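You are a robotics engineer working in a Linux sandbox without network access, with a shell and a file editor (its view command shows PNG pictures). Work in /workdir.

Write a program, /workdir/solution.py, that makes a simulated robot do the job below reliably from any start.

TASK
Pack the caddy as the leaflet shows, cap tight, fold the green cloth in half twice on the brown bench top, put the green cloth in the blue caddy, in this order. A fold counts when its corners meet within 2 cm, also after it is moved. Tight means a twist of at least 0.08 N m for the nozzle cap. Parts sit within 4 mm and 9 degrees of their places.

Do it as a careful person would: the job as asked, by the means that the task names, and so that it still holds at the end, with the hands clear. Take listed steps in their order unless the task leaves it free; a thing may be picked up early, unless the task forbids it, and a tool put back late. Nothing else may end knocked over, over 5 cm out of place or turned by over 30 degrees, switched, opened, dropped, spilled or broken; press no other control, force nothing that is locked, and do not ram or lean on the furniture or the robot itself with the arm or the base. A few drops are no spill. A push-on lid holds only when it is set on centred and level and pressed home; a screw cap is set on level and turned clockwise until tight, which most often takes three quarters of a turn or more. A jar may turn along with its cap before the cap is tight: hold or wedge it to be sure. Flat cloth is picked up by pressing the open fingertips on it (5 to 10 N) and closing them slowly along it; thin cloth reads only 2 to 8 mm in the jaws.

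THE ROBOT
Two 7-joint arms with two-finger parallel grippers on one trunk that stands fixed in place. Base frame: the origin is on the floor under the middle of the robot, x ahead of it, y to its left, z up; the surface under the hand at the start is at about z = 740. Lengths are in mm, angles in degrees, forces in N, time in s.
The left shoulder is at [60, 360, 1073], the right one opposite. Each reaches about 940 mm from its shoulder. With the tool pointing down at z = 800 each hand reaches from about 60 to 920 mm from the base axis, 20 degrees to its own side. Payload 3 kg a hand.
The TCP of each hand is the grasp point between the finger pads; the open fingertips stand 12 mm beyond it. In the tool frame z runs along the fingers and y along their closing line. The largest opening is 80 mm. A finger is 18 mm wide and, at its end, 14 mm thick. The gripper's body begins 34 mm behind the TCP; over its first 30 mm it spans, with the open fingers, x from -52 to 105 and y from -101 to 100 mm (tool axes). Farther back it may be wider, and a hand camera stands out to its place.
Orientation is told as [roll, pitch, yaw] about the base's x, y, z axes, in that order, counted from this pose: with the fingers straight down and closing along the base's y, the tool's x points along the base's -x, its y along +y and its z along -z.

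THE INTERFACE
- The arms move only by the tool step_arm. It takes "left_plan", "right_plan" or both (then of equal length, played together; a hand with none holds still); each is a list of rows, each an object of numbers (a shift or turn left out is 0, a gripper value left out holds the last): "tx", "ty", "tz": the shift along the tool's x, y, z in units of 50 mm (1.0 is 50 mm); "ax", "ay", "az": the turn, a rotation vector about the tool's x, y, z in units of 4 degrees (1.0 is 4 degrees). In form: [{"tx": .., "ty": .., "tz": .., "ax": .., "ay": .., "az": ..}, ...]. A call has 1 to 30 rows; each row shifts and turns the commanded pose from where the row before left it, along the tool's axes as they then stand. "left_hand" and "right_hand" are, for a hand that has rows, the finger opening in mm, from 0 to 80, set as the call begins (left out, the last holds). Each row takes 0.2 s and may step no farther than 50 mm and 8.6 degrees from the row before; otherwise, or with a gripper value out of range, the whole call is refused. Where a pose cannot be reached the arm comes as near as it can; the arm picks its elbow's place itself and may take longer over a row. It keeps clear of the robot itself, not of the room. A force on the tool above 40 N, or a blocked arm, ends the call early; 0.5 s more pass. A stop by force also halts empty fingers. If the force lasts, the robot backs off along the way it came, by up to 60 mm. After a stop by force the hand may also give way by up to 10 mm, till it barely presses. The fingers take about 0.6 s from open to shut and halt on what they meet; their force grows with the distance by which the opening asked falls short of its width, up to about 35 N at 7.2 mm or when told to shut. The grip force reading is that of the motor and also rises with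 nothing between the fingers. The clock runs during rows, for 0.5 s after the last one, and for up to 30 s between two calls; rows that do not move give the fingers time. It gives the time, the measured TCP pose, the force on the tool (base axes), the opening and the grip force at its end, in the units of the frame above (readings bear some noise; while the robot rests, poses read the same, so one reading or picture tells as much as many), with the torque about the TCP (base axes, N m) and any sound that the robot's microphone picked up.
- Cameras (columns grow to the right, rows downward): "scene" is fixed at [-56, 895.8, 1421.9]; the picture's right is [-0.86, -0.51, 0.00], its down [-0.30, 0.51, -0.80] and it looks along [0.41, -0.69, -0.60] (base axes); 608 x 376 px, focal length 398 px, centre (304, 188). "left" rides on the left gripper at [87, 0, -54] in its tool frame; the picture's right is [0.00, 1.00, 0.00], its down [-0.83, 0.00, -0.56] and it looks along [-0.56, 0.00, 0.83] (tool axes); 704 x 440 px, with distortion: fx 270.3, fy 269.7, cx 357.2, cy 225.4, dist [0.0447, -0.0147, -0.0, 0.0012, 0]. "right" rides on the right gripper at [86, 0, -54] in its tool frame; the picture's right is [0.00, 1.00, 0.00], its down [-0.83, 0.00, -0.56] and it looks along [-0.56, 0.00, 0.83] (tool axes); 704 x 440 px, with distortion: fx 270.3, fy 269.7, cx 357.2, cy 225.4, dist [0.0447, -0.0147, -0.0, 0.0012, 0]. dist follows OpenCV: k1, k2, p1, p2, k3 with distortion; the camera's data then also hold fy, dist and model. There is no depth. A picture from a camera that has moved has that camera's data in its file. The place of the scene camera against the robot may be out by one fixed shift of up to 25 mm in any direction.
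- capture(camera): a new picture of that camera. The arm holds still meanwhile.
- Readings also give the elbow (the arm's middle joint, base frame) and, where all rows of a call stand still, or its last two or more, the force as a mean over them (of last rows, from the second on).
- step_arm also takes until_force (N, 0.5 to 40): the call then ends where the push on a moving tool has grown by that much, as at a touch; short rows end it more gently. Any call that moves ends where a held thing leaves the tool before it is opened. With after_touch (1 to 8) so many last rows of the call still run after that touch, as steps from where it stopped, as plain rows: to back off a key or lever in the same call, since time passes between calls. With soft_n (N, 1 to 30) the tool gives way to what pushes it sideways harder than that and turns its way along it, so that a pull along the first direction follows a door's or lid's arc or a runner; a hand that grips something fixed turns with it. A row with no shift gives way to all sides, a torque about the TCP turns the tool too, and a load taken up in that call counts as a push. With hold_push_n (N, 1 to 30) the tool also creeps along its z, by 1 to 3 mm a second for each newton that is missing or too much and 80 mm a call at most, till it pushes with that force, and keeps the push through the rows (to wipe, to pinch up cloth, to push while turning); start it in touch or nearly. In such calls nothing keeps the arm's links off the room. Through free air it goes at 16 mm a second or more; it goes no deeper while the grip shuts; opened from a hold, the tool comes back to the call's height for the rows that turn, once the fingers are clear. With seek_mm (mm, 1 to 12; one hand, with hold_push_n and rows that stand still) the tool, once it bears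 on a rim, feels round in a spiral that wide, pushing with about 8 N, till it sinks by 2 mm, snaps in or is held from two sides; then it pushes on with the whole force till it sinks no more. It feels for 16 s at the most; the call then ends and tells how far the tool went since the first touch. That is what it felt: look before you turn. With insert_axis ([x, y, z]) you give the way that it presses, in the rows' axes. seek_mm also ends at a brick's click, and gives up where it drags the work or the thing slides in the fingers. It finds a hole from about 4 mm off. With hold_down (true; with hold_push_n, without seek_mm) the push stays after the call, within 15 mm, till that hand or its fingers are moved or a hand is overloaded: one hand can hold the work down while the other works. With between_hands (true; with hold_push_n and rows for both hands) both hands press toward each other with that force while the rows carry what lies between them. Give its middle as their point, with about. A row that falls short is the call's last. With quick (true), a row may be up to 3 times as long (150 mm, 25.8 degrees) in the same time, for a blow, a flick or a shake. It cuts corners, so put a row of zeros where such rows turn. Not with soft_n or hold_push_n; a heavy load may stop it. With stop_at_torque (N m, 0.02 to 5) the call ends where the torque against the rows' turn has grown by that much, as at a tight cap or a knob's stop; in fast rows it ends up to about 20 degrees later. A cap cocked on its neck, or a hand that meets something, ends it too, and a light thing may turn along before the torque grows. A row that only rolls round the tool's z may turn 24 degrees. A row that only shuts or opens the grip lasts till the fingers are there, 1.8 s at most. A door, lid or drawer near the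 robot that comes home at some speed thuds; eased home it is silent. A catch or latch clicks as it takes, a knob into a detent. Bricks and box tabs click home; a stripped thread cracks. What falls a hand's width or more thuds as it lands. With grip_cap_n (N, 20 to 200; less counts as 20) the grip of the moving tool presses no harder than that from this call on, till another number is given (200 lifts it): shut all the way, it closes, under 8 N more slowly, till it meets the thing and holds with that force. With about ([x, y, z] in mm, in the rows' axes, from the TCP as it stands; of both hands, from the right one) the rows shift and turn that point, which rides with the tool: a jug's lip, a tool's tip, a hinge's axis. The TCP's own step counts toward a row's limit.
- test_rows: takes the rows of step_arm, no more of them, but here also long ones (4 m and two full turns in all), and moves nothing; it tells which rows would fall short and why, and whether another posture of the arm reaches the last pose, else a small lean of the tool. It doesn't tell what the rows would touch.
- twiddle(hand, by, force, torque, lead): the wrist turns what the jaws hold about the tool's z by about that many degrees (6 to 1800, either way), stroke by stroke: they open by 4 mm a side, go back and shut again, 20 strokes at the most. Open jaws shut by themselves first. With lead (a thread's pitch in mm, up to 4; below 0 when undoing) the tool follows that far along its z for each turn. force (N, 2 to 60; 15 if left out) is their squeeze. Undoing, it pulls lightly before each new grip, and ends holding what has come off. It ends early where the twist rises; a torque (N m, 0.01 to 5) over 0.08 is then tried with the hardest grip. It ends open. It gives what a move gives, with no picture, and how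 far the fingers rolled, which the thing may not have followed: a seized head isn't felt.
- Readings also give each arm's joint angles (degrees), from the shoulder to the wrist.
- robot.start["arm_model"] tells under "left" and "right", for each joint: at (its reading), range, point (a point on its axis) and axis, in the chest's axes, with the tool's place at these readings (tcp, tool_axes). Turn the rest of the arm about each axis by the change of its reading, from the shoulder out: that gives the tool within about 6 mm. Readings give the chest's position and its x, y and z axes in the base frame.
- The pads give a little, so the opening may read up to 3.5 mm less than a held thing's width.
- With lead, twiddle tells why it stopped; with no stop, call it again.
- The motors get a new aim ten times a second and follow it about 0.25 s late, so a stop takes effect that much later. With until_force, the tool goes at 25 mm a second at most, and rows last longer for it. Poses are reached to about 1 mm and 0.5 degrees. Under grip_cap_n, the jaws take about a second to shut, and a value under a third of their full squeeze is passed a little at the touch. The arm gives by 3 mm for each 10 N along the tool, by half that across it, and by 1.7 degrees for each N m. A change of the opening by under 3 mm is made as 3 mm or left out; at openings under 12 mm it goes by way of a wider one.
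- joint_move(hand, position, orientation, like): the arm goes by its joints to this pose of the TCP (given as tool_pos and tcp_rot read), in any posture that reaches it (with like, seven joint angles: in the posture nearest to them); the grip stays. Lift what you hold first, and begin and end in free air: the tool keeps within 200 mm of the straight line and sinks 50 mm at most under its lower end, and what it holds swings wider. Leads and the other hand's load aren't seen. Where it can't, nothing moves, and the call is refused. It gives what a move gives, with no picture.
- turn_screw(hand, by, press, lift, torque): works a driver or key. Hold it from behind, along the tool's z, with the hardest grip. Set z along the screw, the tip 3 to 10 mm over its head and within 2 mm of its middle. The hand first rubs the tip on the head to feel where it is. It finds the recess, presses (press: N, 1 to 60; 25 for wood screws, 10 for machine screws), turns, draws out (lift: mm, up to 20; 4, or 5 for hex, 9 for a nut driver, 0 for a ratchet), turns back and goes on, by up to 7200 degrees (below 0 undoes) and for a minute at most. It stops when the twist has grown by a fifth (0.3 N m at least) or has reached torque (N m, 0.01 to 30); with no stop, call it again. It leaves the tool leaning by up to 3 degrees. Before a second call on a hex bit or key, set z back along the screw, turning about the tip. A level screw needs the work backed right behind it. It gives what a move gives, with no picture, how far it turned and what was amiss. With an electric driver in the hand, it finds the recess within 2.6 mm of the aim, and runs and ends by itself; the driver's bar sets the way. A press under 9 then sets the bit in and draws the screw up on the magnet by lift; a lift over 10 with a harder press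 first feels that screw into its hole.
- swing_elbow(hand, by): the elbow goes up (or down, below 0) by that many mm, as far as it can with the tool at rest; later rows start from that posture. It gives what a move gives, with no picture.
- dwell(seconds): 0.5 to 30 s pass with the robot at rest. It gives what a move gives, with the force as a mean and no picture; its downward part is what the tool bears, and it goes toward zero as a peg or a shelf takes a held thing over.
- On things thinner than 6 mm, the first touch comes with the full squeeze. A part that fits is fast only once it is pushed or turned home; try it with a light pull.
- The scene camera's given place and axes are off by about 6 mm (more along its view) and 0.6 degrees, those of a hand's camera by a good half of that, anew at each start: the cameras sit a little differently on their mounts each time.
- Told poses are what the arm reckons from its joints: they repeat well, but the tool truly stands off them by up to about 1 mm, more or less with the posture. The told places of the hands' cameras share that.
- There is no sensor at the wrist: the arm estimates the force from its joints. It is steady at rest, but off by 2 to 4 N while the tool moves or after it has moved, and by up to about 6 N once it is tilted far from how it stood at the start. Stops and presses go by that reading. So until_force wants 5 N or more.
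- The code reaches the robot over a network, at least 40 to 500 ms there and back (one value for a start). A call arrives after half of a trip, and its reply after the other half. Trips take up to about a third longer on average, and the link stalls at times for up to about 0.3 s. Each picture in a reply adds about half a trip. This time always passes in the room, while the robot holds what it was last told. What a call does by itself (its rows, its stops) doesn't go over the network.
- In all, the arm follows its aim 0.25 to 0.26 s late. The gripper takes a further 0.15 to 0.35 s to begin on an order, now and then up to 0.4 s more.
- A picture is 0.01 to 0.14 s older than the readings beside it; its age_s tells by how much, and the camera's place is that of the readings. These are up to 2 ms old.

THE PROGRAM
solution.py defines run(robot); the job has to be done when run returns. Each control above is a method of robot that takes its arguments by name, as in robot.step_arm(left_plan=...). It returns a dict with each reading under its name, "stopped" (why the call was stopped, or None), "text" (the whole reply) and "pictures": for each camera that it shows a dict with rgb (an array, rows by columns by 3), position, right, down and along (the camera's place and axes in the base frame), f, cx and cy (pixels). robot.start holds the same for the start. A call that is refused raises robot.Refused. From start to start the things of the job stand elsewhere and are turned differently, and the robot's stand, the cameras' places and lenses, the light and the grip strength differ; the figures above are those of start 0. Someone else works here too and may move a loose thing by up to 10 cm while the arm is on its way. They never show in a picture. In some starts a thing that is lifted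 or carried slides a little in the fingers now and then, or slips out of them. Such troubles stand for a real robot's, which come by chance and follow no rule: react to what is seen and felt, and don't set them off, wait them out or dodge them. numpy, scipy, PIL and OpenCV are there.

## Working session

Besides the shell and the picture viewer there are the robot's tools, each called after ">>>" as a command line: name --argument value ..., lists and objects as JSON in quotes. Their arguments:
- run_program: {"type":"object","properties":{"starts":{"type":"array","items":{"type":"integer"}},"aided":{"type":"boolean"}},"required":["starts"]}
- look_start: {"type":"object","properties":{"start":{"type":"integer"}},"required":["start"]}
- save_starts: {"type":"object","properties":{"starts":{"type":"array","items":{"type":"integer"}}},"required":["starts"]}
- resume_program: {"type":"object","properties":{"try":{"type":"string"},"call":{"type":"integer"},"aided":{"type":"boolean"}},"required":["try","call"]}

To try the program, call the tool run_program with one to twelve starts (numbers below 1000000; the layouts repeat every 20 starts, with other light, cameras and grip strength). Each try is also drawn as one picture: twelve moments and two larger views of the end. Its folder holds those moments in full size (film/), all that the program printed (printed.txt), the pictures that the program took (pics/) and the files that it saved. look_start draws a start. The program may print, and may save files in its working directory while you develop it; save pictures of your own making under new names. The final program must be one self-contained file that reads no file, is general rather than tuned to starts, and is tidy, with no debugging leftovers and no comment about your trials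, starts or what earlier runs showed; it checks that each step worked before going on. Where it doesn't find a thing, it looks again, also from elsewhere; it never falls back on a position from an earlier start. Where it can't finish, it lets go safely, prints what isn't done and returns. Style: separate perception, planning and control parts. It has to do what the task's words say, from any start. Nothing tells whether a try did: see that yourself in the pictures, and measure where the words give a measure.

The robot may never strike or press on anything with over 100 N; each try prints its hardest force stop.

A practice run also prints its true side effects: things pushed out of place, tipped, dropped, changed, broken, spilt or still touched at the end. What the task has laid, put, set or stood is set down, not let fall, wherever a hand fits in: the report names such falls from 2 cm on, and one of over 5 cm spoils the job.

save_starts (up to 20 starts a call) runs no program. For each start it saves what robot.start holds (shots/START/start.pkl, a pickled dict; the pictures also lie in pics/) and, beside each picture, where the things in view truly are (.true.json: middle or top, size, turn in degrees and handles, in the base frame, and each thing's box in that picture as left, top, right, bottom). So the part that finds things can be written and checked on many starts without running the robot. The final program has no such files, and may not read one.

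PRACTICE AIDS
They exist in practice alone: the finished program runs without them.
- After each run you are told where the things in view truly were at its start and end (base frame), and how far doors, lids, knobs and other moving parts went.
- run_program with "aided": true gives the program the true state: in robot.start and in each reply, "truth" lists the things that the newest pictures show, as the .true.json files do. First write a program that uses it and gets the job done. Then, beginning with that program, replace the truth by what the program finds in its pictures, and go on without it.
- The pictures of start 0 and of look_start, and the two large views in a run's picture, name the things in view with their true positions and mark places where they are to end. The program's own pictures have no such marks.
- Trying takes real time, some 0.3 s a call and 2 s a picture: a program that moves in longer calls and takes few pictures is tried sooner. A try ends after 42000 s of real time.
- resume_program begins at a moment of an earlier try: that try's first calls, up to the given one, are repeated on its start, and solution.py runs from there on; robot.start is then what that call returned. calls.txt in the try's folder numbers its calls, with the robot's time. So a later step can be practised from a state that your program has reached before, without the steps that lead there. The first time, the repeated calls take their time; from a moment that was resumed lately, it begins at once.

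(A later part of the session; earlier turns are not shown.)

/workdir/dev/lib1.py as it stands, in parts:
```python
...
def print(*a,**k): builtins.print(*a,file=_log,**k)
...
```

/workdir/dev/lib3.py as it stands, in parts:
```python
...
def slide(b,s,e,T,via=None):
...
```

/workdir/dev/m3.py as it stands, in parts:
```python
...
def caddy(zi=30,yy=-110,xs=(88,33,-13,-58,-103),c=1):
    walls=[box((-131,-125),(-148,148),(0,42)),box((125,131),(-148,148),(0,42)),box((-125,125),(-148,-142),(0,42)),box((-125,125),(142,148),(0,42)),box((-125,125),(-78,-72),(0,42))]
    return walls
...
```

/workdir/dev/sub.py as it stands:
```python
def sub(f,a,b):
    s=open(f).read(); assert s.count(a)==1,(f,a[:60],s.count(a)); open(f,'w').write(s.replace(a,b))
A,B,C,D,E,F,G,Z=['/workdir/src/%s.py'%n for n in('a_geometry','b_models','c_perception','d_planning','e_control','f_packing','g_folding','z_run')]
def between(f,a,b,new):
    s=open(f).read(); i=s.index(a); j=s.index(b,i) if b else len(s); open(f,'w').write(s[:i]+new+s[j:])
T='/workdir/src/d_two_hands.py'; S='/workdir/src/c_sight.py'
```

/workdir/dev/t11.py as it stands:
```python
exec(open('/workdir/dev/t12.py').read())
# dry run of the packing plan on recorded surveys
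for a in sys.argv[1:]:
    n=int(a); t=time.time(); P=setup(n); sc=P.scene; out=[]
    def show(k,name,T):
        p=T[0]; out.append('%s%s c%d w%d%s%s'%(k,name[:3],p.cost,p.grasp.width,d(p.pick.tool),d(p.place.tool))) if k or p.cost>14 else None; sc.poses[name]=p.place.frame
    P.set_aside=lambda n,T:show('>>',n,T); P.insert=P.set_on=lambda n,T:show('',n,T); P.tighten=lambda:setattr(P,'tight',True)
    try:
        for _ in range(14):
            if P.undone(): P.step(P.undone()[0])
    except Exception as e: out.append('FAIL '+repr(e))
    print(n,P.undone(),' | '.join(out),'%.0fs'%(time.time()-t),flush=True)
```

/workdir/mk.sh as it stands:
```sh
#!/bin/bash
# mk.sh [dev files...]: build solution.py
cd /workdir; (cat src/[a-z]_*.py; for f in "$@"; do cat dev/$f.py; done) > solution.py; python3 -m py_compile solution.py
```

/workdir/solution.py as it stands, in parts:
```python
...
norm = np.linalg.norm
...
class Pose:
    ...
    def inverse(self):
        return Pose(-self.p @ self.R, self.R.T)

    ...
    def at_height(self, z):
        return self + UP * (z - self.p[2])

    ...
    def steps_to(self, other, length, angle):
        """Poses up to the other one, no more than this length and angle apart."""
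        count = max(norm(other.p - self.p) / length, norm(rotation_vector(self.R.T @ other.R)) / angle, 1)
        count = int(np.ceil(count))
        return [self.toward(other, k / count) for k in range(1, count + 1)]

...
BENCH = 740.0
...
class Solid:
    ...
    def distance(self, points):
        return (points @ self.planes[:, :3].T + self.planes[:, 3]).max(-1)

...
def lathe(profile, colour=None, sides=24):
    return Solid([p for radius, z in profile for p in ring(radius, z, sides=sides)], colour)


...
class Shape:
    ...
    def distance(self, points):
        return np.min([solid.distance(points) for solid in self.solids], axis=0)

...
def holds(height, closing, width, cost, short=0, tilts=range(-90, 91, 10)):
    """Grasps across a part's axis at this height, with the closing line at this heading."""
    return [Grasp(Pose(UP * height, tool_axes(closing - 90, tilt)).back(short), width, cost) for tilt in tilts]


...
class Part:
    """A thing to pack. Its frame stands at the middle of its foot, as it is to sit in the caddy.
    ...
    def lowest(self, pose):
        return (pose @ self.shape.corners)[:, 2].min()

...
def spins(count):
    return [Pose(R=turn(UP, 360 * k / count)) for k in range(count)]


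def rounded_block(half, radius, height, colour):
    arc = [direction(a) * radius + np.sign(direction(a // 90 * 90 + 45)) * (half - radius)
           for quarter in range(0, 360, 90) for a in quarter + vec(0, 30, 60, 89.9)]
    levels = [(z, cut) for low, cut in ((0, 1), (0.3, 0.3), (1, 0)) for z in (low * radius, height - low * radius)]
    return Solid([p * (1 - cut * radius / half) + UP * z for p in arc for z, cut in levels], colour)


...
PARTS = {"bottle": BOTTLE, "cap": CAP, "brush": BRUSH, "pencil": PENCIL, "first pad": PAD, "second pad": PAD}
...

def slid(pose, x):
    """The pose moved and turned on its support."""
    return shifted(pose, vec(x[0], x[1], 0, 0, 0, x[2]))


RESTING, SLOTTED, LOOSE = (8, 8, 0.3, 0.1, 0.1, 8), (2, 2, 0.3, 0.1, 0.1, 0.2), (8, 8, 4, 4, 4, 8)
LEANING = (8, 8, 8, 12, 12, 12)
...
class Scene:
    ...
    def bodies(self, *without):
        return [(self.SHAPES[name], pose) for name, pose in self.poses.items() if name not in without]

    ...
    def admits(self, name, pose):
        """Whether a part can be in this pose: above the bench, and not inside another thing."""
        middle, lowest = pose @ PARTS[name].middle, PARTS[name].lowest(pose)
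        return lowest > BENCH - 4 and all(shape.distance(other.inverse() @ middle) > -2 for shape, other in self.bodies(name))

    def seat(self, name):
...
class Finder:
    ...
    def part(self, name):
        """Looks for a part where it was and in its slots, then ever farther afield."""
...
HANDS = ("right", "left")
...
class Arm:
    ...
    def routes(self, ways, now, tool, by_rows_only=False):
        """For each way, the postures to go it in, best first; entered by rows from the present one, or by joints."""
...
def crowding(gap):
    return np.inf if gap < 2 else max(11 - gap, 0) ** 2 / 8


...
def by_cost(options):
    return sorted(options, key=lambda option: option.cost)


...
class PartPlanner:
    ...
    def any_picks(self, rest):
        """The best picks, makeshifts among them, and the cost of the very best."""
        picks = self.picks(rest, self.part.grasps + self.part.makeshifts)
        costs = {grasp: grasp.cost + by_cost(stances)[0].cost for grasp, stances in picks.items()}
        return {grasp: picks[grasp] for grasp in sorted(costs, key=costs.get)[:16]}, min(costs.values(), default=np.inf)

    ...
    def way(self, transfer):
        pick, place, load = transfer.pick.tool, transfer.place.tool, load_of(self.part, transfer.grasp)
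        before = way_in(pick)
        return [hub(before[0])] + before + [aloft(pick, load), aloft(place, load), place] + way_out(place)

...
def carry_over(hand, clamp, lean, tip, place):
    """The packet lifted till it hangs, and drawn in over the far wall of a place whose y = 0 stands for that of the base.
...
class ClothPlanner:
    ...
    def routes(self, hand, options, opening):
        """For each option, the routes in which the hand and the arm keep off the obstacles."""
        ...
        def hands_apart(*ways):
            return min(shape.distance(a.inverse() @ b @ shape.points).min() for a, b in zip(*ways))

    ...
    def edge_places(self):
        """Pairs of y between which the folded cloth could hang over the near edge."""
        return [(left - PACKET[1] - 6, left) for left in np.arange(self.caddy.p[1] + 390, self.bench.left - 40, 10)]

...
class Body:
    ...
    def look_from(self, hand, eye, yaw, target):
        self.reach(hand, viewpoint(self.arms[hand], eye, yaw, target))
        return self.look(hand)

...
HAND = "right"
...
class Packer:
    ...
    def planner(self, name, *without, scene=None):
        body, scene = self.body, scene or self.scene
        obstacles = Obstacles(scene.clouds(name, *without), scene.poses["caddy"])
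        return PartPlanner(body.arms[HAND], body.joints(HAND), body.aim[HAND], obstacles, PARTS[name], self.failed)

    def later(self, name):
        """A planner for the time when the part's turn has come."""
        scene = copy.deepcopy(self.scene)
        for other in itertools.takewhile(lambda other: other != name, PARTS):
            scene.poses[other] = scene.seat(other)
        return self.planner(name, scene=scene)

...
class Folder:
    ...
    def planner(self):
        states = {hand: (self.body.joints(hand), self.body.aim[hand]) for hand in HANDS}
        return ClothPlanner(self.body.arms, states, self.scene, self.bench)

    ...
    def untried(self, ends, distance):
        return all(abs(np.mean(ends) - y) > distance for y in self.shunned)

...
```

```bash
cd /workdir; ./mk.sh; cat > /tmp/u.py <<'EOF'
import ast,re,collections
s=open('/workdir/solution.py').read(); t=ast.parse(s)
defs=set()
for n in ast.walk(t):
    if isinstance(n,(ast.FunctionDef,ast.ClassDef)): defs.add(n.name)
    if isinstance(n,ast.Attribute) and isinstance(n.ctx,ast.Store): defs.add(n.attr)
    if isinstance(n,ast.Name) and isinstance(n.ctx,ast.Store): defs.add(n.id)
    if isinstance(n,ast.arg): defs.add(n.arg)
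use=collections.Counter()
for n in ast.walk(t):
    if isinstance(n,ast.Attribute) and isinstance(n.ctx,ast.Load): use[n.attr]+=1
    if isinstance(n,ast.Name) and isinstance(n.ctx,ast.Load): use[n.id]+=1
print('unused',sorted(d for d in defs if not use[d]))
import builtins
imps={a.asname or a.name for n in ast.walk(t) if isinstance(n,(ast.Import,ast.ImportFrom)) for a in n.names}
print('undefined',{n.id for n in ast.walk(t) if isinstance(n,ast.Name) and n.id not in defs|imps and not hasattr(builtins,n.id)})
print('long',[(i+1,len(l)) for i,l in enumerate(s.split('\n')) if len(l)>122])
EOF
python3 /tmp/u.py; grep -n "#" solution.py | grep -v "# ====" ; cat src/g_folding.py src/z_run.py
```

```text
unused ['_', '__add__', '__init__', '__matmul__', 'slid']
undefined {'refusal'}
long [(617, 126), (1076, 128), (1421, 126), (1478, 124), (1714, 123), (1905, 123), (2212, 123), (2214, 125)]
18:# Geometry
105:# Models: the shapes of the things and of the hand
380:# Perception
968:# Planning
1304:FOLD_OPENING, STOW_OPENING = 18, 22  # a springy crease slips out, but a loose hem does not fall back
1307:GENTLE_REACH = 385.0  # nearer to its shoulder than this, an arm cannot press gently
1521:# Control
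1671:# The job: packing
1817:            # The ribbed cap can cling to a pad; rocking the open hand sheds it.
1976:# The job: the cloth
1981:LANDING = {"right": vec(37, 10, 0), "left": vec(27, 10, 0)}  # a released hem falls forward and to the left by so much
1982:SKEW = {"right": vec(5, 7, 0), "left": vec(1, 7, 0)}  # and by so much more from a left hand that stands upright
1983:HEM_REACH = 30  # so far beyond the edge reaches a drooping hem once the fingers have lifted it
1984:WEAKEST_CLAMP = {"right": 0.55, "left": 1.05}  # what four layers read more than two, at the least
2217:        for hand in HANDS:  # the hem shifts toward the hand that holds it last, so the order is fixed

# ======================================================================================
# The job: the cloth
# ======================================================================================

CALIBRATION = (((-60, 200, 330), -60, (0, 30, 0)), ((100, 130, 330), -90, (30, 30, 0)))
KNOWN_POSE = (0.3, 0.3, 0.3, 0.02, 0.02, 0.05)
LANDING = {"right": vec(37, 10, 0), "left": vec(27, 10, 0)}  # a released hem falls forward and to the left by so much
SKEW = {"right": vec(5, 7, 0), "left": vec(1, 7, 0)}  # and by so much more from a left hand that stands upright
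HEM_REACH = 30  # so far beyond the edge reaches a drooping hem once the fingers have lifted it
WEAKEST_CLAMP = {"right": 0.55, "left": 1.05}  # what four layers read more than two, at the least

Stage = namedtuple("Stage", "end lengths overhang plan presses nudges")
FOLDING = Stage(-1, (403, 407), 29, ClothPlanner.second_fold, [(abs(x + 30) / 8, Pose(X * x)) for x in (-30, -70, 10)],
                [(abs(x + 100) / 4, Pose(X * x)) for x in (-100, -70, -30)])
PACKET_PRESSES = [(abs(x) / 3 + abs(y) / 6, Pose((x, y, 0), turn(UP, 90))) for x in (0, -20) for y in (0, 30, -30)]
STOWING = Stage(1, (208, 201), 33, ClothPlanner.stowing, PACKET_PRESSES, PACKET_PRESSES)


class Folder:
    """Folds the cloth in half twice on the bench, and lays it in the caddy.

    The first fold is made by the middle line. Folded cloth cannot be pinched from above: it is slid
    a little over the bench's edge, and both hands clamp it there.
    """

    def __init__(self, body, scene):
        self.body, self.scene, self.bench = body, scene, None
        self.centre, self.ahead, self.folds, self.carried, self.balked = None, X, 0, False, False
        self.edge_places, self.shunned, self.shoves, self.farther, self.two_layers = {}, [], 0, 0, 2.6

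    def planner(self):
        states = {hand: (self.body.joints(hand), self.body.aim[hand]) for hand in HANDS}
        return ClothPlanner(self.body.arms, states, self.scene, self.bench)

    def prepare(self):
        """Finds how the left camera sits, and the bench's edges."""
        body, scene, caddy = self.body, self.scene, self.scene.poses["caddy"]
        body.park("right")
        body.grip(["left"], 80, rest=0)
        views = [body.look_from("left", caddy.p + eye, yaw, caddy.p + target) for eye, yaw, target in CALIBRATION]
        mount, seen, quality = calibrate(views, caddy, scene.bodies("caddy", "leaflet"), KNOWN_POSE)
        if quality < 0.45:
            self.find_caddy()
            raise Trouble("the caddy is not where it was")
        body.mounts["left"] = mount
        spot = caddy.p + (-20, 440, 0)
        self.bench = TopView([body.look_from("left", spot + UP * 450, -90, spot)], BENCH).bench(seen)
        self.centre = flat(caddy.p) + (70, 390, 0)

    def find_caddy(self):
        """Looks whether the caddy still stands where it did, and follows it if not."""
        body, scene = self.body, self.scene
        spot = scene.poses["caddy"] @ COMPARTMENT
        view = body.look_from("right", spot + (-60, 0, 380), 0, spot)
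        body.park("right")
        seen, quality = scene.refit("caddy", view)
        if quality < 0.5:
            seen, quality = find_caddy(view)
        if quality < 0.5:
            raise Trouble("the caddy is not to be seen")
        scene.shift_caddy(seen)

    def find_cloth(self):
        """Looks from above, and from elsewhere till the whole cloth is in the picture."""
        hand, other = HANDS if self.carried else reversed(HANDS)
        self.body.park(other)
        height, spot = (470, 400, 330)[self.folds], self.centre + UP * BENCH - X * 60 * (self.folds > 0)
        for yaw, rise in ((0 if self.carried else -90, 0), (-90, 60), (0, 60), (-45, 100)):
            view = self.body.look_from(hand, spot - direction(yaw) * 35 + UP * min(height + rise, 520), yaw, spot)
            top = TopView([view], BENCH + 2 + self.folds)
            with contextlib.suppress(Trouble):
                outline, cut = top.cloth_outline(self.bench)
                cloth = Cloth(top, outline, self.ahead, self.bench)
                spot = cloth.centre + UP * BENCH
                if cut.sum() < 12:
                    self.centre, self.ahead = cloth.centre, cloth.ahead
                    return cloth
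        raise Trouble("the cloth is not to be seen as a whole")

    def confirm(self, cloth, hand, place, slack=4):
        """Just before the hand meets the cloth at a place: it must lie as it did. Folded, it stands up more."""
        top = TopView([self.body.look(hand)], BENCH + 2 + self.folds)
        if not top.agrees(cloth.top, place, slack * (1 + self.folds), self.bench):
            raise Trouble("the cloth is not where it was")

    def begin(self, duets, opening, what):
        """Takes both hands over the cloth by the best duet that the arms can follow, and gives its ways."""
        body, failed = self.body, []
        for duet in duets:
            if len(failed) < 4 and not any(alike(duet, other) for other in failed):
                ways = {hand: route.way for hand, route in duet.routes.items()}
                try:
                    for hand in reversed(HANDS):
                        route = duet.routes[hand]
                        body.enter(hand, route._replace(by_rows=route.by_rows and not failed))
                    self.play(ways, 1, 2, opening=opening, length=30)
                    return ways
                except Trouble:
                    failed.append(duet)
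                    body.withdraw("right", aloft(body.aim["right"]))
                    body.park("right")
                    body.withdraw("left", aloft(body.aim["left"]))
        self.balked = True
        raise Trouble(f"the arms find no way to {what}")

    def play(self, ways, first, last=None, **options):
        self.body.move({hand: way[first:last] for hand, way in ways.items()}, **options)

    def touch_down(self, hand):
        if not self.body.go(hand, self.body.aim[hand].at_height(BENCH + 6), length=1.5, until_force=5):
            raise Trouble("the fingers did not meet the bench")

    def empty_hands(self):
        return [hand for hand in HANDS if self.body.opening(hand) < 1]

    def check_hold(self):
        if self.empty_hands():
            raise Slipped("the cloth is not in both hands")

    def shove(self, cloth, swing, goal, presses):
        """Presses the open fingers on the cloth and slides it."""
        body, shoves = self.body, self.planner().shoves(cloth, swing, goal, presses)
        self.shoves, self.balked = self.shoves + 1, False
        if not shoves:
            raise Trouble("the arms find no way to slide the cloth")
        hand = shoves[0].hand
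        shoves = [shove for shove in shoves if shove.hand == hand]
        body.park("left" if hand == "right" else "right")
        shove = shoves[body.enter_any(hand, [shove.route for shove in shoves])]
        way = shove.route.way
        body.go(hand, way[1], opening=78, length=35)
        self.confirm(cloth, hand, way[2].p)
        body.go(hand, way[2], length=25)
        self.touch_down(hand)
        press = body.aim[hand]
        self.centre, self.ahead = shove.after.p, shove.after.R[:, 0]
        body.go(hand, press, press, *(pose.at_height(press.p[2]) for pose in way[3:-1]), length=14, hold_push_n=6)
        body.withdraw(hand, aloft(body.aim[hand]))

    def fold_sheet(self, cloth):
        body, duets = self.body, self.planner().first_fold(cloth)
        if (self.balked or not duets or duets[0].cost > 48) and self.shoves < 2:
            goal = vec(max(self.bench.near + 235, 480), self.scene.poses["caddy"].p[1] + 355, 0)
            toward = turn(UP, heading(goal - cloth.centre) - heading(cloth.ahead))
            return self.shove(cloth, 0, goal, [(abs(x - 60) / 8, Pose(R=toward) @ Pose(X * x)) for x in (60, 0, 110)])
        ways = self.begin(duets, 50, "fold the cloth")
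        self.confirm(cloth, "left", ways["left"][2].p)
        body.settle(HANDS)
        self.play(ways, 2, 3, length=25)
        for hand in HANDS:
            self.touch_down(hand)
        body.grip(HANDS, 0, rest=3, hold_push_n=8)
        if self.empty_hands():
            raise Trouble("the fingers did not pinch the cloth")
        self.play(ways, 3, 5, length=30, rest=2)
        self.check_hold()
        self.play(ways, 5, 9, length=20)
        body.grip(HANDS, 60, rest=1)
        self.play(ways, 9)
        self.ahead, self.centre = X, flat(sum(way[8].p for way in ways.values()) / 2) - Y * STRIP[1] / 2

    def untried(self, ends, distance):
        return all(abs(np.mean(ends) - y) > distance for y in self.shunned)

    def clamp_overhang(self, cloth, stage):
        """Clamps an end of the cloth with both hands and gives their ways; or, if it isn't ready, slides it there."""
        planner, end = self.planner(), stage.end
        if cloth.overhang > 12:
            cloth.unroll(end, stage.lengths)
        right, left = (cloth.corners[end, -end * SIDE[hand]] for hand in HANDS)
        x = self.bench.near - stage.overhang - self.farther
        if self.balked:
            self.shunned, self.edge_places, self.balked = self.shunned + [(right[1] + left[1]) / 2], {}, False
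        misses, slack = x - vec(right[0], left[0]), 1 + np.clip(self.shoves - 1, 0, 3) / 4
        if abs(misses.mean()) < 4 * slack and np.abs(misses).max() < 7 * slack:
            duets = stage.plan(planner, [(right[1], left[1])]) if self.untried((right[1], left[1]), 8) else []
            if duets and (duets[0].cost < self.edge_places.get(end, duets[0]).cost + 15 or self.shoves > 2):
                return self.clamp(cloth, duets)
        if end not in self.edge_places:
            duets = stage.plan(planner, [ends for ends in planner.edge_places() if self.untried(ends, 18)], roughly=True)
            if not duets:
                raise Trouble("the arms find no place to take the cloth at the edge")
            self.edge_places[end] = duets[0]
        swing = wrap(heading(X * -end) - heading(cloth.ahead))
        goal = vec(x, np.mean(self.edge_places[end].label), 0) + turn(UP, swing) @ (cloth.centre - cloth.middle_of(end))
        self.shove(cloth, swing, goal, stage.presses if norm(goal - cloth.centre) > 40 else stage.nudges)

    def clamp(self, cloth, duets):
        body, ways = self.body, self.begin(duets, 80, "take the cloth at the edge")
        self.confirm(cloth, "right", ways["right"][3].p + X * 100, slack=11)
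        try:
            body.settle(HANDS)
            self.play(ways, 2, 3, length=16)
            self.play(ways, 3, 4, length=20)
            body.grip(HANDS, 0, rest=3)
            self.check_layers()
        except Trouble as trouble:
            self.balked = not isinstance(trouble, Slipped)
            body.grip(HANDS, 80)
            body.move({hand: [way[2].at_height(body.aim[hand].p[2]), way[1]] for hand, way in ways.items()}, length=20)
            self.shoves = 1
            raise
        return ways

    def check_layers(self):
        thin = [hand for hand in HANDS if self.body.opening(hand) < self.two_layers + WEAKEST_CLAMP[hand]]
        if self.empty_hands() or (thin and self.folds == 2 and self.farther < 10):
            self.farther = min(self.farther + 6, 12)
            raise Slipped("the fingers did not close on all layers of the cloth's end")

    def far_corners(self):
        """The strip's far corners, seen from the hands that hold its other end above it."""
        body = self.body
        fingers = [(finger_shape(round(body.opening(hand))), body.pose(hand)) for hand in HANDS]
        views = [body.look(hand).among([other]) for hand, other in zip(HANDS, reversed(fingers))]
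        outline, cut = TopView(views, BENCH + 3).cloth_outline(self.bench)
        outline = outline[~cut & (outline[:, 0] > max(pose.p[0] for _, pose in fingers) + 15)]
        if len(outline) < 100:
            raise Trouble("the cloth's far end is not to be seen")
        return {hand: corner(outline, X, Y * SIDE[hand]) for hand in HANDS}

    def fold_strip(self, cloth):
        body, ways = self.body, self.clamp_overhang(cloth, FOLDING)
        if not ways:
            return
        self.two_layers = np.clip(np.mean([body.opening(hand) for hand in HANDS]), 2.3, 2.7)
        hems = {hand: way[3].p[0] - self.bench.near + HEM_REACH for hand, way in ways.items()}
        inset, span = np.diff([cloth.corners[-1, -1][1]] + [ways[hand][9].p[1] for hand in HANDS])
        self.play(ways, 4, 9, length=22)
        self.check_hold()
        landing, onward = {hand: way[9] for hand, way in ways.items()}, X
        with contextlib.suppress(Trouble):
            far = self.far_corners()
            if norm(flat(far["right"] - landing["right"].p)) < 120:
                onward = direction(np.clip(heading(far["left"] - far["right"]) - 90, -8, 8))
                frame = Pose(far["right"], turn(UP, heading(onward)))
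                upright = np.interp(abs(landing["left"].R[1, 2]), (0.42, 0.7), (1, 0))
                places = {hand: vec(-hems[hand], inset + span * (hand == "left"), 0) - LANDING[hand] - SKEW[hand] * upright
                          for hand in HANDS}
                landing = {hand: (frame @ Pose(places[hand], pose.R)).at_height(pose.p[2]) for hand, pose in landing.items()}
        body.move({hand: [tipped(pose + (UP * 16 - onward * 12), onward, -8), pose] for hand, pose in landing.items()},
                  length=15, rest=1)
        for hand in HANDS:  # the hem shifts toward the hand that holds it last, so the order is fixed
            body.grip([hand], FOLD_OPENING, rest=1)
        body.move({hand: wipe_off(body.aim[hand], onward) for hand in HANDS}, length=15)
        self.ahead, self.centre = onward, flat(sum(pose.p for pose in landing.values()) / 2) - onward * 50

    def stow(self, cloth):
        if not self.shoves:
            self.find_caddy()
        body, ways = self.body, self.clamp_overhang(cloth, STOWING)
        if not ways:
            return
        self.play(ways, 4, 9, length=24, rest=2)
        self.check_hold()
        self.play(ways, 9, 13, length=20, rest=1)
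        body.grip(HANDS, STOW_OPENING, rest=1)
        self.centre, self.carried = flat(self.scene.poses["caddy"] @ COMPARTMENT), True
        self.play(ways, 13, length=15)

    def stowed(self):
        cloth = self.find_cloth()
        places = self.scene.poses["caddy"].inverse() @ list(cloth.corners.values()) - COMPARTMENT
        return cloth.measures(PACKET) and (np.abs(places[:, :2]) < (140, 127)).all()

    def step(self):
        """Looks how the cloth lies, and does the next thing that is needed."""
        if not self.bench:
            self.prepare()
        cloth = self.find_cloth()
        folds = [k for k, size in enumerate((SHEET, STRIP, PACKET)) if cloth.measures(size)]
        if not folds:
            raise Trouble("the cloth does not lie flat")
        if folds[0] != self.folds:
            self.folds, self.shunned, self.shoves, self.farther, self.balked = folds[0], [], 0, 0, False
        (self.fold_sheet, self.fold_strip, self.stow)[self.folds](cloth)

    def recover(self):
        """Lets go of the cloth just above the bench, and takes the hands into free air."""
        body = self.body
        holding = [hand for hand in HANDS if 1 < body.opening(hand) < 8 and body.aim[hand].p[2] > BENCH + 70]
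        with contextlib.suppress(Trouble):
            if holding:
                body.move({hand: [body.aim[hand].at_height(BENCH + 70)] for hand in holding}, length=5, until_force=8)
        body.grip(HANDS, 60)
        for hand in HANDS:
            body.withdraw(hand, aloft(body.aim[hand]))

    def run(self):
        """True once the cloth shows folded twice in the caddy."""
        troubles = 0
        for _ in range(25):
            try:
                if self.carried:
                    return self.stowed()
                self.step()
            except Trouble as trouble:
                print("Cloth:", trouble)
                troubles += 1
                with contextlib.suppress(Trouble):
                    self.recover()
                if troubles > 6:
                    break
        return False


def run(robot):
    body, scene = Body(robot), Scene()
    packer, folder = Packer(body, scene), Folder(body, scene)
    if not packer.run():
        print("Not done: packing the caddy (" + ", ".join(packer.undone()) + "), folding the cloth, stowing it.")
    elif not folder.run():
        print("Not done:", "folding the cloth, stowing it." if folder.folds < 2 else "stowing the cloth.")
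    else:
        print("Done.")
    for hand in HANDS:
        with contextlib.suppress(Trouble):
            body.park(hand)
```

```bash
cd /workdir; grep -n "slid(" dev/*.py | head -3; python3 - <<'EOF'
s=open('/workdir/solution.py').read().split('\n')
for i,l in enumerate(s):
    if len(l)>120: print(i+1,len(l),l)
EOF
```

```text
dev/m3.py:12:    t=time.time(); x,q=fit(V,W,lambda x:slid(p0,x),[5,5,2,3,3,3,.4,.4,.4],(6,4,3,2,2,2),mounted); print(x,q,time.time()-t)
dev/m3.py:14:x,q=fit(V,W,lambda x:slid(p0,x),[5,5,2,3,3,3,.4,.4,.4],(6,4,3,2,2,2),mounted)
dev/m3.py:16:sheet([draw(V[i],[(W,slid(p0,x))],2) for i in (0,1,2,4)],2,(750,500))
328 121 BOTTLE = Part([rounded_block(22, 4, 85, "white"), lathe([(19.8, 85), (11.5, 95.5)]), lathe([(10.5, 95.5), (10.5, 110)])],
341 121              spins(24), [88.5 * Y], holds(80, 90, 16, 0) + holds(76, 90, 16, 2, 4.5) + skims([80], 90, 16, 16, (10, 20)),
617 126         return lowest > BENCH - 4 and all(shape.distance(other.inverse() @ middle) > -2 for shape, other in self.bodies(name))
1013 122         turns = np.eye(3) + np.sin(angle) * self.cross[:, None] + (1 - np.cos(angle)) * (self.cross @ self.cross)[:, None]
1076 128         cost = (twisted / 4 + 2 * stuck + 2 * np.maximum(12 - margin, 0) + 0.2 * (25 - margin) + 0.7 * np.maximum(speed - 15, 0)
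1384 122     """The packet lifted till it hangs, and drawn in over the far wall of a place whose y = 0 stands for that of the base.
1386 122     The wall keeps it taut, so that the crease does not roll; the less the hem is bent at last, the less the layers slide.
1421 126             poses = (pose for a, b in zip(option.way[1:], option.way[2:]) for pose in a.steps_to(b, 60, 30)) if routes else ()
1444 121         duets = (duet._replace(cost=duet.cost + crowding(hands_apart(*(tuple(r.way) for r in duet.routes.values())) - 4))
1478 124                 Option(cost + k + shift / 6 + (STOW_TIPS[0] - tip) / 1.5, way + carry_over(hand, way[-1], lean, tip, place))
1504 121         for share, end, penalty in [part for part in parts if inside or part[1] is goal or norm(part[1] - frame.p) > 40]:
1708 121         """Looks at the caddy and the bench beside it from several sides, anew each time, and finds what stands there."""
1714 123             views += [body.look_from(HAND, caddy.p + eye + change, yaw, caddy.p + target) for eye, yaw, target in stations]
1905 123         now, then = (planner.any_picks(self.scene.poses["cap"])[1] for planner in (self.planner("cap"), self.later("cap")))
2154 121             duets = stage.plan(planner, [ends for ends in planner.edge_places() if self.untried(ends, 18)], roughly=True)
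2212 123                 places = {hand: vec(-hems[hand], inset + span * (hand == "left"), 0) - LANDING[hand] - SKEW[hand] * upright
2214 125                 landing = {hand: (frame @ Pose(places[hand], pose.R)).at_height(pose.p[2]) for hand, pose in landing.items()}
```

```bash
cd /workdir; sed -n 1384,1387p solution.py; sed -n 1419,1423p solution.py; sed -n 1443,1446p solution.py; sed -n 1475,1481p solution.py; sed -n 1501,1506p solution.py
```

```text
    """The packet lifted till it hangs, and drawn in over the far wall of a place whose y = 0 stands for that of the base.

    The wall keeps it taut, so that the crease does not roll; the less the hem is bent at last, the less the layers slide.
    """
        found = self.arms[hand].routes([option.way for option in options], *self.states[hand])
        for option, routes in zip(options, found):
            poses = (pose for a, b in zip(option.way[1:], option.way[2:]) for pose in a.steps_to(b, 60, 30)) if routes else ()
            cost = option.cost + crowding(self.obstacles.least_gap(hand_shape(opening), poses))
            yield [route._replace(cost=route.cost + cost) for route in routes

        duets = (duet._replace(cost=duet.cost + crowding(hands_apart(*(tuple(r.way) for r in duet.routes.values())) - 4))
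                 for duet in by_cost(pairs))
        return by_cost(itertools.islice((duet for duet in duets if duet.cost < np.inf), 120))
        for pair, shift in itertools.product(ends, (10, 5, 0, 15)[:1 if roughly else 4]):
            place = self.caddy @ Pose(COMPARTMENT + Y * (shift - np.mean(pair)))
            figures.append(Figure(pair, {hand: [
                Option(cost + k + shift / 6 + (STOW_TIPS[0] - tip) / 1.5, way + carry_over(hand, way[-1], lean, tip, place))
                for cost, way in self.clamps(hand, y, roughly) for k, lean in enumerate(STOW_LEANS[hand])
                for tip in STOW_TIPS]
                for hand, y in zip(HANDS, pair)}))
        beside = vec(max(frame.p[0], goal[0] + inside), goal[1], 0)
        parts = [(1, goal, 0), (1, beside, 20), (0.5, (frame.p + goal + X * inside) / 2, 35), (1, frame.p, 25),
                 (1, beside - Y * 70, 30), (0.5, frame.p, 45)]
        for share, end, penalty in [part for part in parts if inside or part[1] is goal or norm(part[1] - frame.p) > 40]:
            for (hand, arm), angle in itertools.product(self.arms.items(), np.multiply(swings, share)):
                after, options = Pose(end, turn(UP, angle) @ frame.R), []
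```

```bash
cd /workdir; cat > /tmp/e.py <<'EOF'
exec(open('/workdir/dev/sub.py').read())
between(C,'def slid(pose, x):','RESTING, SLOTTED, LOOSE','')
sub(B,'''BOTTLE = Part([rounded_block(22, 4, 85, "white"), lathe([(19.8, 85), (11.5, 95.5)]), lathe([(10.5, 95.5), (10.5, 110)])],
''','''BOTTLE = Part([rounded_block(22, 4, 85, "white"), lathe([(19.8, 85), (11.5, 95.5)]),
               lathe([(10.5, 95.5), (10.5, 110)])],
''')
sub(B,'''             spins(24), [88.5 * Y], holds(80''','''             spins(24), [88.5 * Y],
             holds(80''')
sub(C,'''        middle, lowest = pose @ PARTS[name].middle, PARTS[name].lowest(pose)
        return lowest > BENCH - 4 and all(shape.distance(other.inverse() @ middle) > -2 for shape, other in self.bodies(name))
''','''        gaps = [shape.distance(other.inverse() @ pose @ PARTS[name].middle) for shape, other in self.bodies(name)]
        return PARTS[name].lowest(pose) > BENCH - 4 and min(gaps) > -2
''')
sub(D,'''        turns = np.eye(3) + np.sin(angle) * self.cross[:, None] + (1 - np.cos(angle)) * (self.cross @ self.cross)[:, None]
''','''        cross = self.cross[:, None]
        turns = np.eye(3) + np.sin(angle) * cross + (1 - np.cos(angle)) * (cross @ cross)
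''')
sub(D,'''0.2 * (25 - margin) + 0.7 * np.maximum(speed - 15, 0)
                + np.maximum(1200 - elbow, 0) / 15 + np.maximum(50''','''0.2 * (25 - margin)
                + 0.7 * np.maximum(speed - 15, 0) + np.maximum(1200 - elbow, 0) / 15
                + np.maximum(50''')
sub(T,'''    """The packet lifted till it hangs, and drawn in over the far wall of a place whose y = 0 stands for that of the base.

    The wall keeps it taut, so that the crease does not roll; the less the hem is bent at last, the less the layers slide.
''','''    """The packet lifted till it hangs, and drawn in over the far wall of a place whose y = 0 is that of the base.

    The wall keeps it taut, so that the crease does not roll.
    The less the hem is bent at last, the less the layers slide.
''')
sub(T,'''            poses = (pose for a, b in zip(option.way[1:], option.way[2:]) for pose in a.steps_to(b, 60, 30)) if routes else ()
''','''            legs = zip(option.way[1:], option.way[2:]) if routes else ()
            poses = (pose for a, b in legs for pose in a.steps_to(b, 60, 30))
''')
sub(T,'''        duets = (duet._replace(cost=duet.cost + crowding(hands_apart(*(tuple(r.way) for r in duet.routes.values())) - 4))
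                 for duet in by_cost(pairs))
''','''        spaced = ((duet, hands_apart(*(tuple(route.way) for route in duet.routes.values()))) for duet in by_cost(pairs))
        duets = (duet._replace(cost=duet.cost + crowding(gap - 4)) for duet, gap in spaced)
''')
sub(T,'''/ 1.5, way + carry_over(''','''/ 1.5,
                       way + carry_over(''')
sub(T,'''        for share, end, penalty in [part for part in parts if inside or part[1] is goal or norm(part[1] - frame.p) > 40]:
''','''        parts = [part for part in parts if inside or part[1] is goal or norm(part[1] - frame.p) > 40]
        for share, end, penalty in parts:
''')
sub(F,'''"""Looks at the caddy and the bench beside it from several sides, anew each time, and finds what stands there."""''','''"""Looks at the caddy and the bench beside it from ever new sides, and finds what stands there."""''')
sub(F,'''            views += [body.look_from(HAND, caddy.p + eye + change, yaw, caddy.p + target) for eye''','''            views += [body.look_from(HAND, caddy.p + eye + change, yaw, caddy.p + target)
                      for eye''')
sub(F,'''        now, then = (planner.any_picks(self.scene.poses["cap"])[1] for planner in (self.planner("cap"), self.later("cap")))
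''','''        planners = self.planner("cap"), self.later("cap")
        now, then = (planner.any_picks(self.scene.poses["cap"])[1] for planner in planners)
''')
sub(G,'''            duets = stage.plan(planner, [ends for ends in planner.edge_places() if self.untried(ends, 18)], roughly=True)
''','''            places = [ends for ends in planner.edge_places() if self.untried(ends, 18)]
            duets = stage.plan(planner, places, roughly=True)
''')
sub(G,'''0) - LANDING[hand] - SKEW[hand] * upright
                          for hand in HANDS}''','''0)
                          - LANDING[hand] - SKEW[hand] * upright for hand in HANDS}''')
sub(G,'''.at_height(pose.p[2]) for hand, pose in landing.items()}''','''.at_height(pose.p[2])
                           for hand, pose in landing.items()}''')
EOF
python3 /tmp/e.py; ./mk.sh; python3 /tmp/u.py; export OMP_NUM_THREADS=1; (timeout 300 python3 dev/t11.py 216 > /tmp/d0.txt 2>&1 &); timeout 300 python3 dev/t31.py '061_start82[56]' | cut -c1-200; cat /tmp/d0.txt; cp -r src dev/src_062; cp solution.py dev/solution_062.py
```

```text
unused ['_', '__add__', '__init__', '__matmul__']
undefined {'refusal'}
long []
061_start825 0 0.82 rac 0.82 | lea 0.58 | bot 0.75 | cap 0.85 | bru 0.72 | pen 0.68 | fir 0.85 | sec 0.84 22s
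216 [] cap c14 w30(115,-20)(149,70) | bru c17 w16(-44,-50)(104,-50) | fir c27 w12(6,-50)(89,-50) 25s
```

>>> run_program --starts '[840,841,842,843,844,845]'

```text
start 840: the program ran to its end; ended at 851 s after 351 calls; force stops 2, the hardest at 48 N; side effects: none; picture: runs/062_start840/film.png
truly, at the start (base frame, mm): square bottle middle [741.0, -323.0, 795.0], turned -169.0 degrees; round brush middle [453.0, -270.0, 808.0], turned -90.0 degrees; flat pencil middle [407.0, -270.0, 806.0], turned -90.0 degrees; clamp pad middle [301.0, -324.0, 770.0], turned -11.0 degrees; clamp pad middle [604.0, -280.0, 770.0], turned -74.0 degrees; nozzle cap middle [601.0, -163.0, 755.0], turned -84.0 degrees; green cloth middle [484.0, 323.0, 741.0], its own corners [[299.0, 512.0, 741.0], [262.0, 192.0, 741.0], [662.0, 142.0, 741.0], [698.0, 462.0, 741.0]], 100% lying open; brown bench top top [595.0, 135.0, 740.0], turned -90.0 degrees; blue caddy top [420.0, -25.0, 746.0], turned -90.0 degrees; tip block middle [563.0, -390.0, 760.0], turned -90.0 degrees; blue caddy middle [420.0, -60.0, 761.0], turned -90.0 degrees; leaflet middle [793.0, -24.0, 873.0], turned -90.0 degrees; root block middle [578.0, -465.0, 757.0], turned -90.0 degrees; green rib middle [371.0, -372.0, 761.0], turned -90.0 degrees; black rib middle [366.0, -409.0, 761.0], turned -90.0 degrees; red rib middle [377.0, -446.0, 761.0], turned -90.0 degrees
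truly, at the end (base frame, mm): square bottle middle [513.0, -170.0, 801.0], turned -91.0 degrees; round brush middle [456.0, -170.0, 809.0], turned 60.0 degrees; flat pencil middle [413.0, -169.0, 807.0], turned -90.0 degrees; clamp pad middle [326.0, -170.0, 776.0], turned 90.0 degrees; clamp pad middle [370.0, -170.0, 776.0], turned 90.0 degrees; nozzle cap middle [513.0, -170.0, 862.0], turned 89.0 degrees; green cloth middle [428.0, -11.0, 751.0], its own corners [[333.0, 56.0, 758.0], [322.0, 52.0, 752.0], [323.0, 48.0, 750.0], [327.0, 47.0, 748.0]], 27% lying open; brown bench top top [595.0, 135.0, 740.0], turned -90.0 degrees; blue caddy top [420.0, -25.0, 746.0], turned -90.0 degrees; clamp screw middle [587.0, 648.0, 831.0], turned -90.0 degrees; clamp screw middle [587.0, 723.0, 831.0], turned -90.0 degrees; upright c-clamp middle [570.0, 648.0, 793.0], turned -90.0 degrees; upright c-clamp middle [570.0, 723.0, 793.0], turned -90.0 degrees; star knob middle [455.0, 680.0, 750.0], turned -90.0 degrees; star knob middle [455.0, 755.0, 750.0], turned -90.0 degrees; iron weight middle [355.0, 675.0, 770.0], turned -90.0 degrees
Cloth: the arms find no way to fold the cloth
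Cloth: a pose was out of reach
Done.

start 841: the program ran to its end; ended at 667 s after 299 calls; force stops 0; side effects: none; picture: runs/062_start841/film.png
truly, at the start (base frame, mm): square bottle middle [778.0, -301.0, 795.0], turned -111.0 degrees; round brush middle [603.0, -320.0, 808.0], turned -90.0 degrees; flat pencil middle [557.0, -320.0, 806.0], turned -90.0 degrees; clamp pad middle [699.0, -323.0, 770.0], turned 32.0 degrees; clamp pad middle [458.0, -361.0, 770.0], turned -160.0 degrees; nozzle cap middle [801.0, -199.0, 755.0], turned -70.0 degrees; green cloth middle [635.0, 307.0, 741.0], its own corners [[418.0, 459.0, 741.0], [441.0, 138.0, 741.0], [843.0, 162.0, 741.0], [820.0, 483.0, 741.0]], 100% lying open; brown bench top top [745.0, 85.0, 740.0], turned -90.0 degrees; blue caddy top [570.0, -75.0, 746.0], turned -90.0 degrees; blue caddy middle [570.0, -110.0, 761.0], turned -90.0 degrees; green rib middle [521.0, -422.0, 761.0], turned -90.0 degrees; black rib middle [516.0, -459.0, 761.0], turned -90.0 degrees; red rib middle [527.0, -496.0, 761.0], turned -90.0 degrees; tip block middle [713.0, -440.0, 760.0], turned -90.0 degrees; blue rib middle [519.0, -533.0, 761.0], turned -90.0 degrees; white rib middle [514.0, -570.0, 761.0], turned -90.0 degrees
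truly, at the end (base frame, mm): square bottle middle [663.0, -219.0, 801.0], turned -180.0 degrees; round brush middle [606.0, -219.0, 809.0], turned -150.0 degrees; flat pencil middle [563.0, -219.0, 807.0], turned -90.0 degrees; clamp pad middle [521.0, -219.0, 776.0], turned 90.0 degrees; clamp pad middle [475.0, -219.0, 776.0], turned 90.0 degrees; nozzle cap middle [663.0, -219.0, 862.0], turned 105.0 degrees; green cloth middle [573.0, -77.0, 751.0], its own corners [[487.0, -1.0, 753.0], [483.0, 1.0, 751.0], [479.0, 5.0, 748.0], [481.0, 6.0, 747.0]], 27% lying open; brown bench top top [745.0, 85.0, 740.0], turned -90.0 degrees; blue caddy top [570.0, -75.0, 746.0], turned -90.0 degrees; green rib middle [521.0, -422.0, 761.0], turned -90.0 degrees; blue caddy middle [570.0, -110.0, 761.0], turned -90.0 degrees; black rib middle [516.0, -459.0, 761.0], turned -90.0 degrees; red rib middle [527.0, -496.0, 761.0], turned -90.0 degrees; blue rib middle [519.0, -533.0, 761.0], turned -90.0 degrees; tip block middle [713.0, -440.0, 760.0], turned -90.0 degrees; white rib middle [514.0, -570.0, 761.0], turned -90.0 degrees
Done.

start 842: the program ran to its end; ended at 777 s after 305 calls; force stops 0; side effects: none; picture: runs/062_start842/film.png
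truly, at the start (base frame, mm): square bottle middle [754.0, -295.0, 795.0], turned 16.0 degrees; round brush middle [603.0, -320.0, 808.0], turned -90.0 degrees; flat pencil middle [557.0, -320.0, 806.0], turned -90.0 degrees; clamp pad middle [512.0, -320.0, 775.0], turned -90.0 degrees; clamp pad middle [468.0, -372.0, 770.0], turned 146.0 degrees; nozzle cap middle [837.0, -209.0, 755.0], turned 55.0 degrees; green cloth middle [640.0, 284.0, 741.0], its own corners [[447.0, 465.0, 741.0], [424.0, 145.0, 741.0], [825.0, 110.0, 741.0], [848.0, 431.0, 741.0]], 100% lying open; brown bench top top [745.0, 85.0, 740.0], turned -90.0 degrees; blue caddy top [570.0, -75.0, 746.0], turned -90.0 degrees; green rib middle [521.0, -422.0, 761.0], turned -90.0 degrees; black rib middle [516.0, -459.0, 761.0], turned -90.0 degrees; red rib middle [527.0, -496.0, 761.0], turned -90.0 degrees; tip block middle [713.0, -440.0, 760.0], turned -90.0 degrees; blue rib middle [519.0, -533.0, 761.0], turned -90.0 degrees; root block middle [728.0, -515.0, 757.0], turned -90.0 degrees; white rib middle [514.0, -570.0, 761.0], turned -90.0 degrees
truly, at the end (base frame, mm): square bottle middle [663.0, -220.0, 801.0], turned -1.0 degrees; round brush middle [606.0, -220.0, 809.0], turned -149.0 degrees; flat pencil middle [564.0, -221.0, 807.0], turned -90.0 degrees; clamp pad middle [521.0, -220.0, 776.0], turned -90.0 degrees; clamp pad middle [476.0, -221.0, 776.0], turned 90.0 degrees; nozzle cap middle [663.0, -220.0, 862.0], turned -166.0 degrees; green cloth middle [570.0, -80.0, 751.0], its own corners [[479.0, -10.0, 752.0], [476.0, -7.0, 751.0], [472.0, -4.0, 748.0], [474.0, -3.0, 747.0]], 27% lying open; brown bench top top [745.0, 85.0, 740.0], turned -90.0 degrees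; blue caddy top [570.0, -75.0, 746.0], turned -90.0 degrees; iron weight middle [505.0, 625.0, 770.0], turned -90.0 degrees; green rib middle [521.0, -422.0, 761.0], turned -90.0 degrees; star knob middle [605.0, 630.0, 750.0], turned -90.0 degrees; blue caddy middle [570.0, -110.0, 761.0], turned -90.0 degrees; clamp screw middle [737.0, 598.0, 831.0], turned -90.0 degrees; black rib middle [516.0, -459.0, 761.0], turned -90.0 degrees; upright c-clamp middle [720.0, 673.0, 793.0], turned -90.0 degrees
Done.

start 843: the program ran to its end; ended at 877 s after 321 calls; force stops 0; side effects: none; picture: runs/062_start843/film.png
truly, at the start (base frame, mm): square bottle middle [709.0, -182.0, 795.0], turned 178.0 degrees; round brush middle [553.0, -320.0, 808.0], turned -90.0 degrees; flat pencil middle [507.0, -320.0, 806.0], turned -90.0 degrees; clamp pad middle [523.0, -282.0, 770.0], turned 5.0 degrees; clamp pad middle [417.0, -320.0, 775.0], turned -90.0 degrees; nozzle cap middle [757.0, -294.0, 755.0], turned -111.0 degrees; green cloth middle [595.0, 295.0, 741.0], its own corners [[363.0, 421.0, 741.0], [421.0, 105.0, 741.0], [818.0, 174.0, 741.0], [759.0, 490.0, 741.0]], 100% lying open; brown bench top top [695.0, 85.0, 740.0], turned -90.0 degrees; blue caddy top [520.0, -75.0, 746.0], turned -90.0 degrees; blue caddy middle [520.0, -110.0, 761.0], turned -90.0 degrees; green rib middle [471.0, -422.0, 761.0], turned -90.0 degrees; black rib middle [466.0, -459.0, 761.0], turned -90.0 degrees; red rib middle [477.0, -496.0, 761.0], turned -90.0 degrees; tip block middle [663.0, -440.0, 760.0], turned -90.0 degrees; blue rib middle [469.0, -533.0, 761.0], turned -90.0 degrees; white rib middle [464.0, -570.0, 761.0], turned -90.0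 degrees
truly, at the end (base frame, mm): square bottle middle [613.0, -220.0, 801.0], turned 91.0 degrees; round brush middle [556.0, -220.0, 809.0], turned -150.0 degrees; flat pencil middle [514.0, -221.0, 807.0], turned -90.0 degrees; clamp pad middle [425.0, -220.0, 776.0], turned 90.0 degrees; clamp pad middle [471.0, -221.0, 776.0], turned 90.0 degrees; nozzle cap middle [613.0, -220.0, 862.0], turned 105.0 degrees; green cloth middle [519.0, -77.0, 751.0], its own corners [[425.0, -20.0, 753.0], [419.0, -17.0, 752.0], [416.0, -7.0, 749.0], [417.0, -7.0, 747.0]], 27% lying open; brown bench top top [695.0, 85.0, 740.0], turned -90.0 degrees; blue caddy top [520.0, -75.0, 746.0], turned -90.0 degrees; clamp screw middle [687.0, 673.0, 831.0], turned -90.0 degrees; iron weight middle [455.0, 625.0, 770.0], turned -90.0 degrees; clamp screw middle [687.0, 598.0, 831.0], turned -90.0 degrees; star knob middle [555.0, 705.0, 750.0], turned -90.0 degrees; star knob middle [555.0, 630.0, 750.0], turned -90.0 degrees; upright c-clamp middle [670.0, 673.0, 793.0], turned -90.0 degrees; upright c-clamp middle [670.0, 598.0, 793.0], turned -90.0 degrees
Packing: a pose was out of reach
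Done.

start 844: the program ran to its end; ended at 731 s after 307 calls; force stops 0; side effects: none; picture: runs/062_start844/film.png
truly, at the start (base frame, mm): square bottle middle [689.0, -251.0, 795.0], turned 81.0 degrees; round brush middle [503.0, -370.0, 808.0], turned -90.0 degrees; flat pencil middle [457.0, -370.0, 806.0], turned -90.0 degrees; clamp pad middle [427.0, -416.0, 770.0], turned -167.0 degrees; clamp pad middle [551.0, -407.0, 770.0], turned -173.0 degrees; nozzle cap middle [645.0, -338.0, 755.0], turned 26.0 degrees; green cloth middle [557.0, 244.0, 741.0], its own corners [[376.0, 436.0, 741.0], [333.0, 117.0, 741.0], [731.0, 59.0, 741.0], [774.0, 378.0, 741.0]], 100% lying open; brown bench top top [645.0, 35.0, 740.0], turned -90.0 degrees; blue caddy top [470.0, -125.0, 746.0], turned -90.0 degrees; green rib middle [421.0, -472.0, 761.0], turned -90.0 degrees; blue caddy middle [470.0, -160.0, 761.0], turned -90.0 degrees; black rib middle [416.0, -509.0, 761.0], turned -90.0 degrees; tip block middle [612.0, -491.0, 760.0], turned -90.0 degrees; red rib middle [426.0, -546.0, 761.0], turned -90.0 degrees; blue rib middle [419.0, -583.0, 761.0], turned -90.0 degrees; root block middle [628.0, -565.0, 757.0], turned -90.0 degrees
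truly, at the end (base frame, mm): square bottle middle [563.0, -269.0, 801.0], turned 88.0 degrees; round brush middle [507.0, -269.0, 809.0], turned 60.0 degrees; flat pencil middle [462.0, -270.0, 807.0], turned -90.0 degrees; clamp pad middle [375.0, -269.0, 776.0], turned -90.0 degrees; clamp pad middle [420.0, -269.0, 776.0], turned -90.0 degrees; nozzle cap middle [563.0, -269.0, 862.0], turned 123.0 degrees; green cloth middle [477.0, -127.0, 750.0], its own corners [[377.0, -68.0, 756.0], [371.0, -70.0, 753.0], [371.0, -65.0, 749.0], [372.0, -65.0, 747.0]], 27% lying open; brown bench top top [645.0, 35.0, 740.0], turned -90.0 degrees; blue caddy top [470.0, -125.0, 746.0], turned -90.0 degrees; clamp screw middle [637.0, 623.0, 831.0], turned -90.0 degrees; clamp screw middle [637.0, 548.0, 831.0], turned -90.0 degrees; upright c-clamp middle [621.0, 623.0, 793.0], turned -90.0 degrees; star knob middle [505.0, 655.0, 750.0], turned -90.0 degrees; blue caddy middle [470.0, -160.0, 761.0], turned -90.0 degrees; star knob middle [505.0, 580.0, 750.0], turned -90.0 degrees; hold-down bar middle [545.0, 743.0, 748.0], turned -90.0 degrees
Done.

start 845: the program ran to its end; ended at 816 s after 347 calls; force stops 0; side effects: none; picture: runs/062_start845/film.png
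truly, at the start (base frame, mm): square bottle middle [686.0, -365.0, 795.0], turned -167.0 degrees; round brush middle [553.0, -370.0, 808.0], turned -90.0 degrees; flat pencil middle [507.0, -370.0, 806.0], turned -90.0 degrees; clamp pad middle [735.0, -253.0, 770.0], turned 56.0 degrees; clamp pad middle [360.0, -320.0, 770.0], turned -119.0 degrees; nozzle cap middle [609.0, -365.0, 755.0], turned -21.0 degrees; green cloth middle [602.0, 249.0, 741.0], its own corners [[359.0, 354.0, 741.0], [446.0, 45.0, 741.0], [835.0, 148.0, 741.0], [748.0, 458.0, 741.0]], 100% lying open; brown bench top top [695.0, 35.0, 740.0], turned -90.0 degrees; blue caddy top [520.0, -125.0, 746.0], turned -90.0 degrees; blue caddy middle [520.0, -160.0, 761.0], turned -90.0 degrees; green rib middle [471.0, -472.0, 761.0], turned -90.0 degrees; black rib middle [466.0, -509.0, 761.0], turned -90.0 degrees; red rib middle [477.0, -546.0, 761.0], turned -90.0 degrees; tip block middle [663.0, -490.0, 760.0], turned -90.0 degrees
truly, at the end (base frame, mm): square bottle middle [613.0, -270.0, 801.0], turned -180.0 degrees; round brush middle [556.0, -269.0, 809.0], turned -150.0 degrees; flat pencil middle [513.0, -269.0, 807.0], turned -90.0 degrees; clamp pad middle [425.0, -270.0, 776.0], turned 90.0 degrees; clamp pad middle [470.0, -269.0, 776.0], turned -90.0 degrees; nozzle cap middle [613.0, -270.0, 862.0], turned 74.0 degrees; green cloth middle [517.0, -129.0, 751.0], its own corners [[424.0, -57.0, 752.0], [422.0, -58.0, 750.0], [420.0, -54.0, 749.0], [421.0, -54.0, 747.0]], 26% lying open; brown bench top top [695.0, 35.0, 740.0], turned -90.0 degrees; blue caddy top [520.0, -125.0, 746.0], turned -90.0 degrees; clamp screw middle [687.0, 623.0, 831.0], turned -90.0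 degrees; iron weight middle [455.0, 575.0, 770.0], turned -90.0 degrees; star knob middle [555.0, 655.0, 750.0], turned -90.0 degrees; blue caddy middle [520.0, -160.0, 761.0], turned -90.0 degrees; upright c-clamp middle [670.0, 623.0, 793.0], turned -90.0 degrees; star knob middle [555.0, 580.0, 750.0], turned -90.0 degrees; clamp screw middle [687.0, 548.0, 831.0], turned -90.0 degrees
Done.
```

```bash
cd /workdir; ls runs/062_start840 | head; grep -n -i "stop\|reach" runs/062_start840/calls.txt | grep -v "as was asked" | cut -c1-330 | head -20; echo; grep -n -i "reach" runs/062_start843/calls.txt | cut -c1-330 | head; head -5 runs/062_start840/calls.txt | cut -c1-300
```

```text
calls.txt
film
film.png
pics
printed.txt
solution.py

1 2.9 s step_arm
2 3.8 s step_arm
3 5.5 s step_arm
4 5.8 s capture
5 8.0 s step_arm
```

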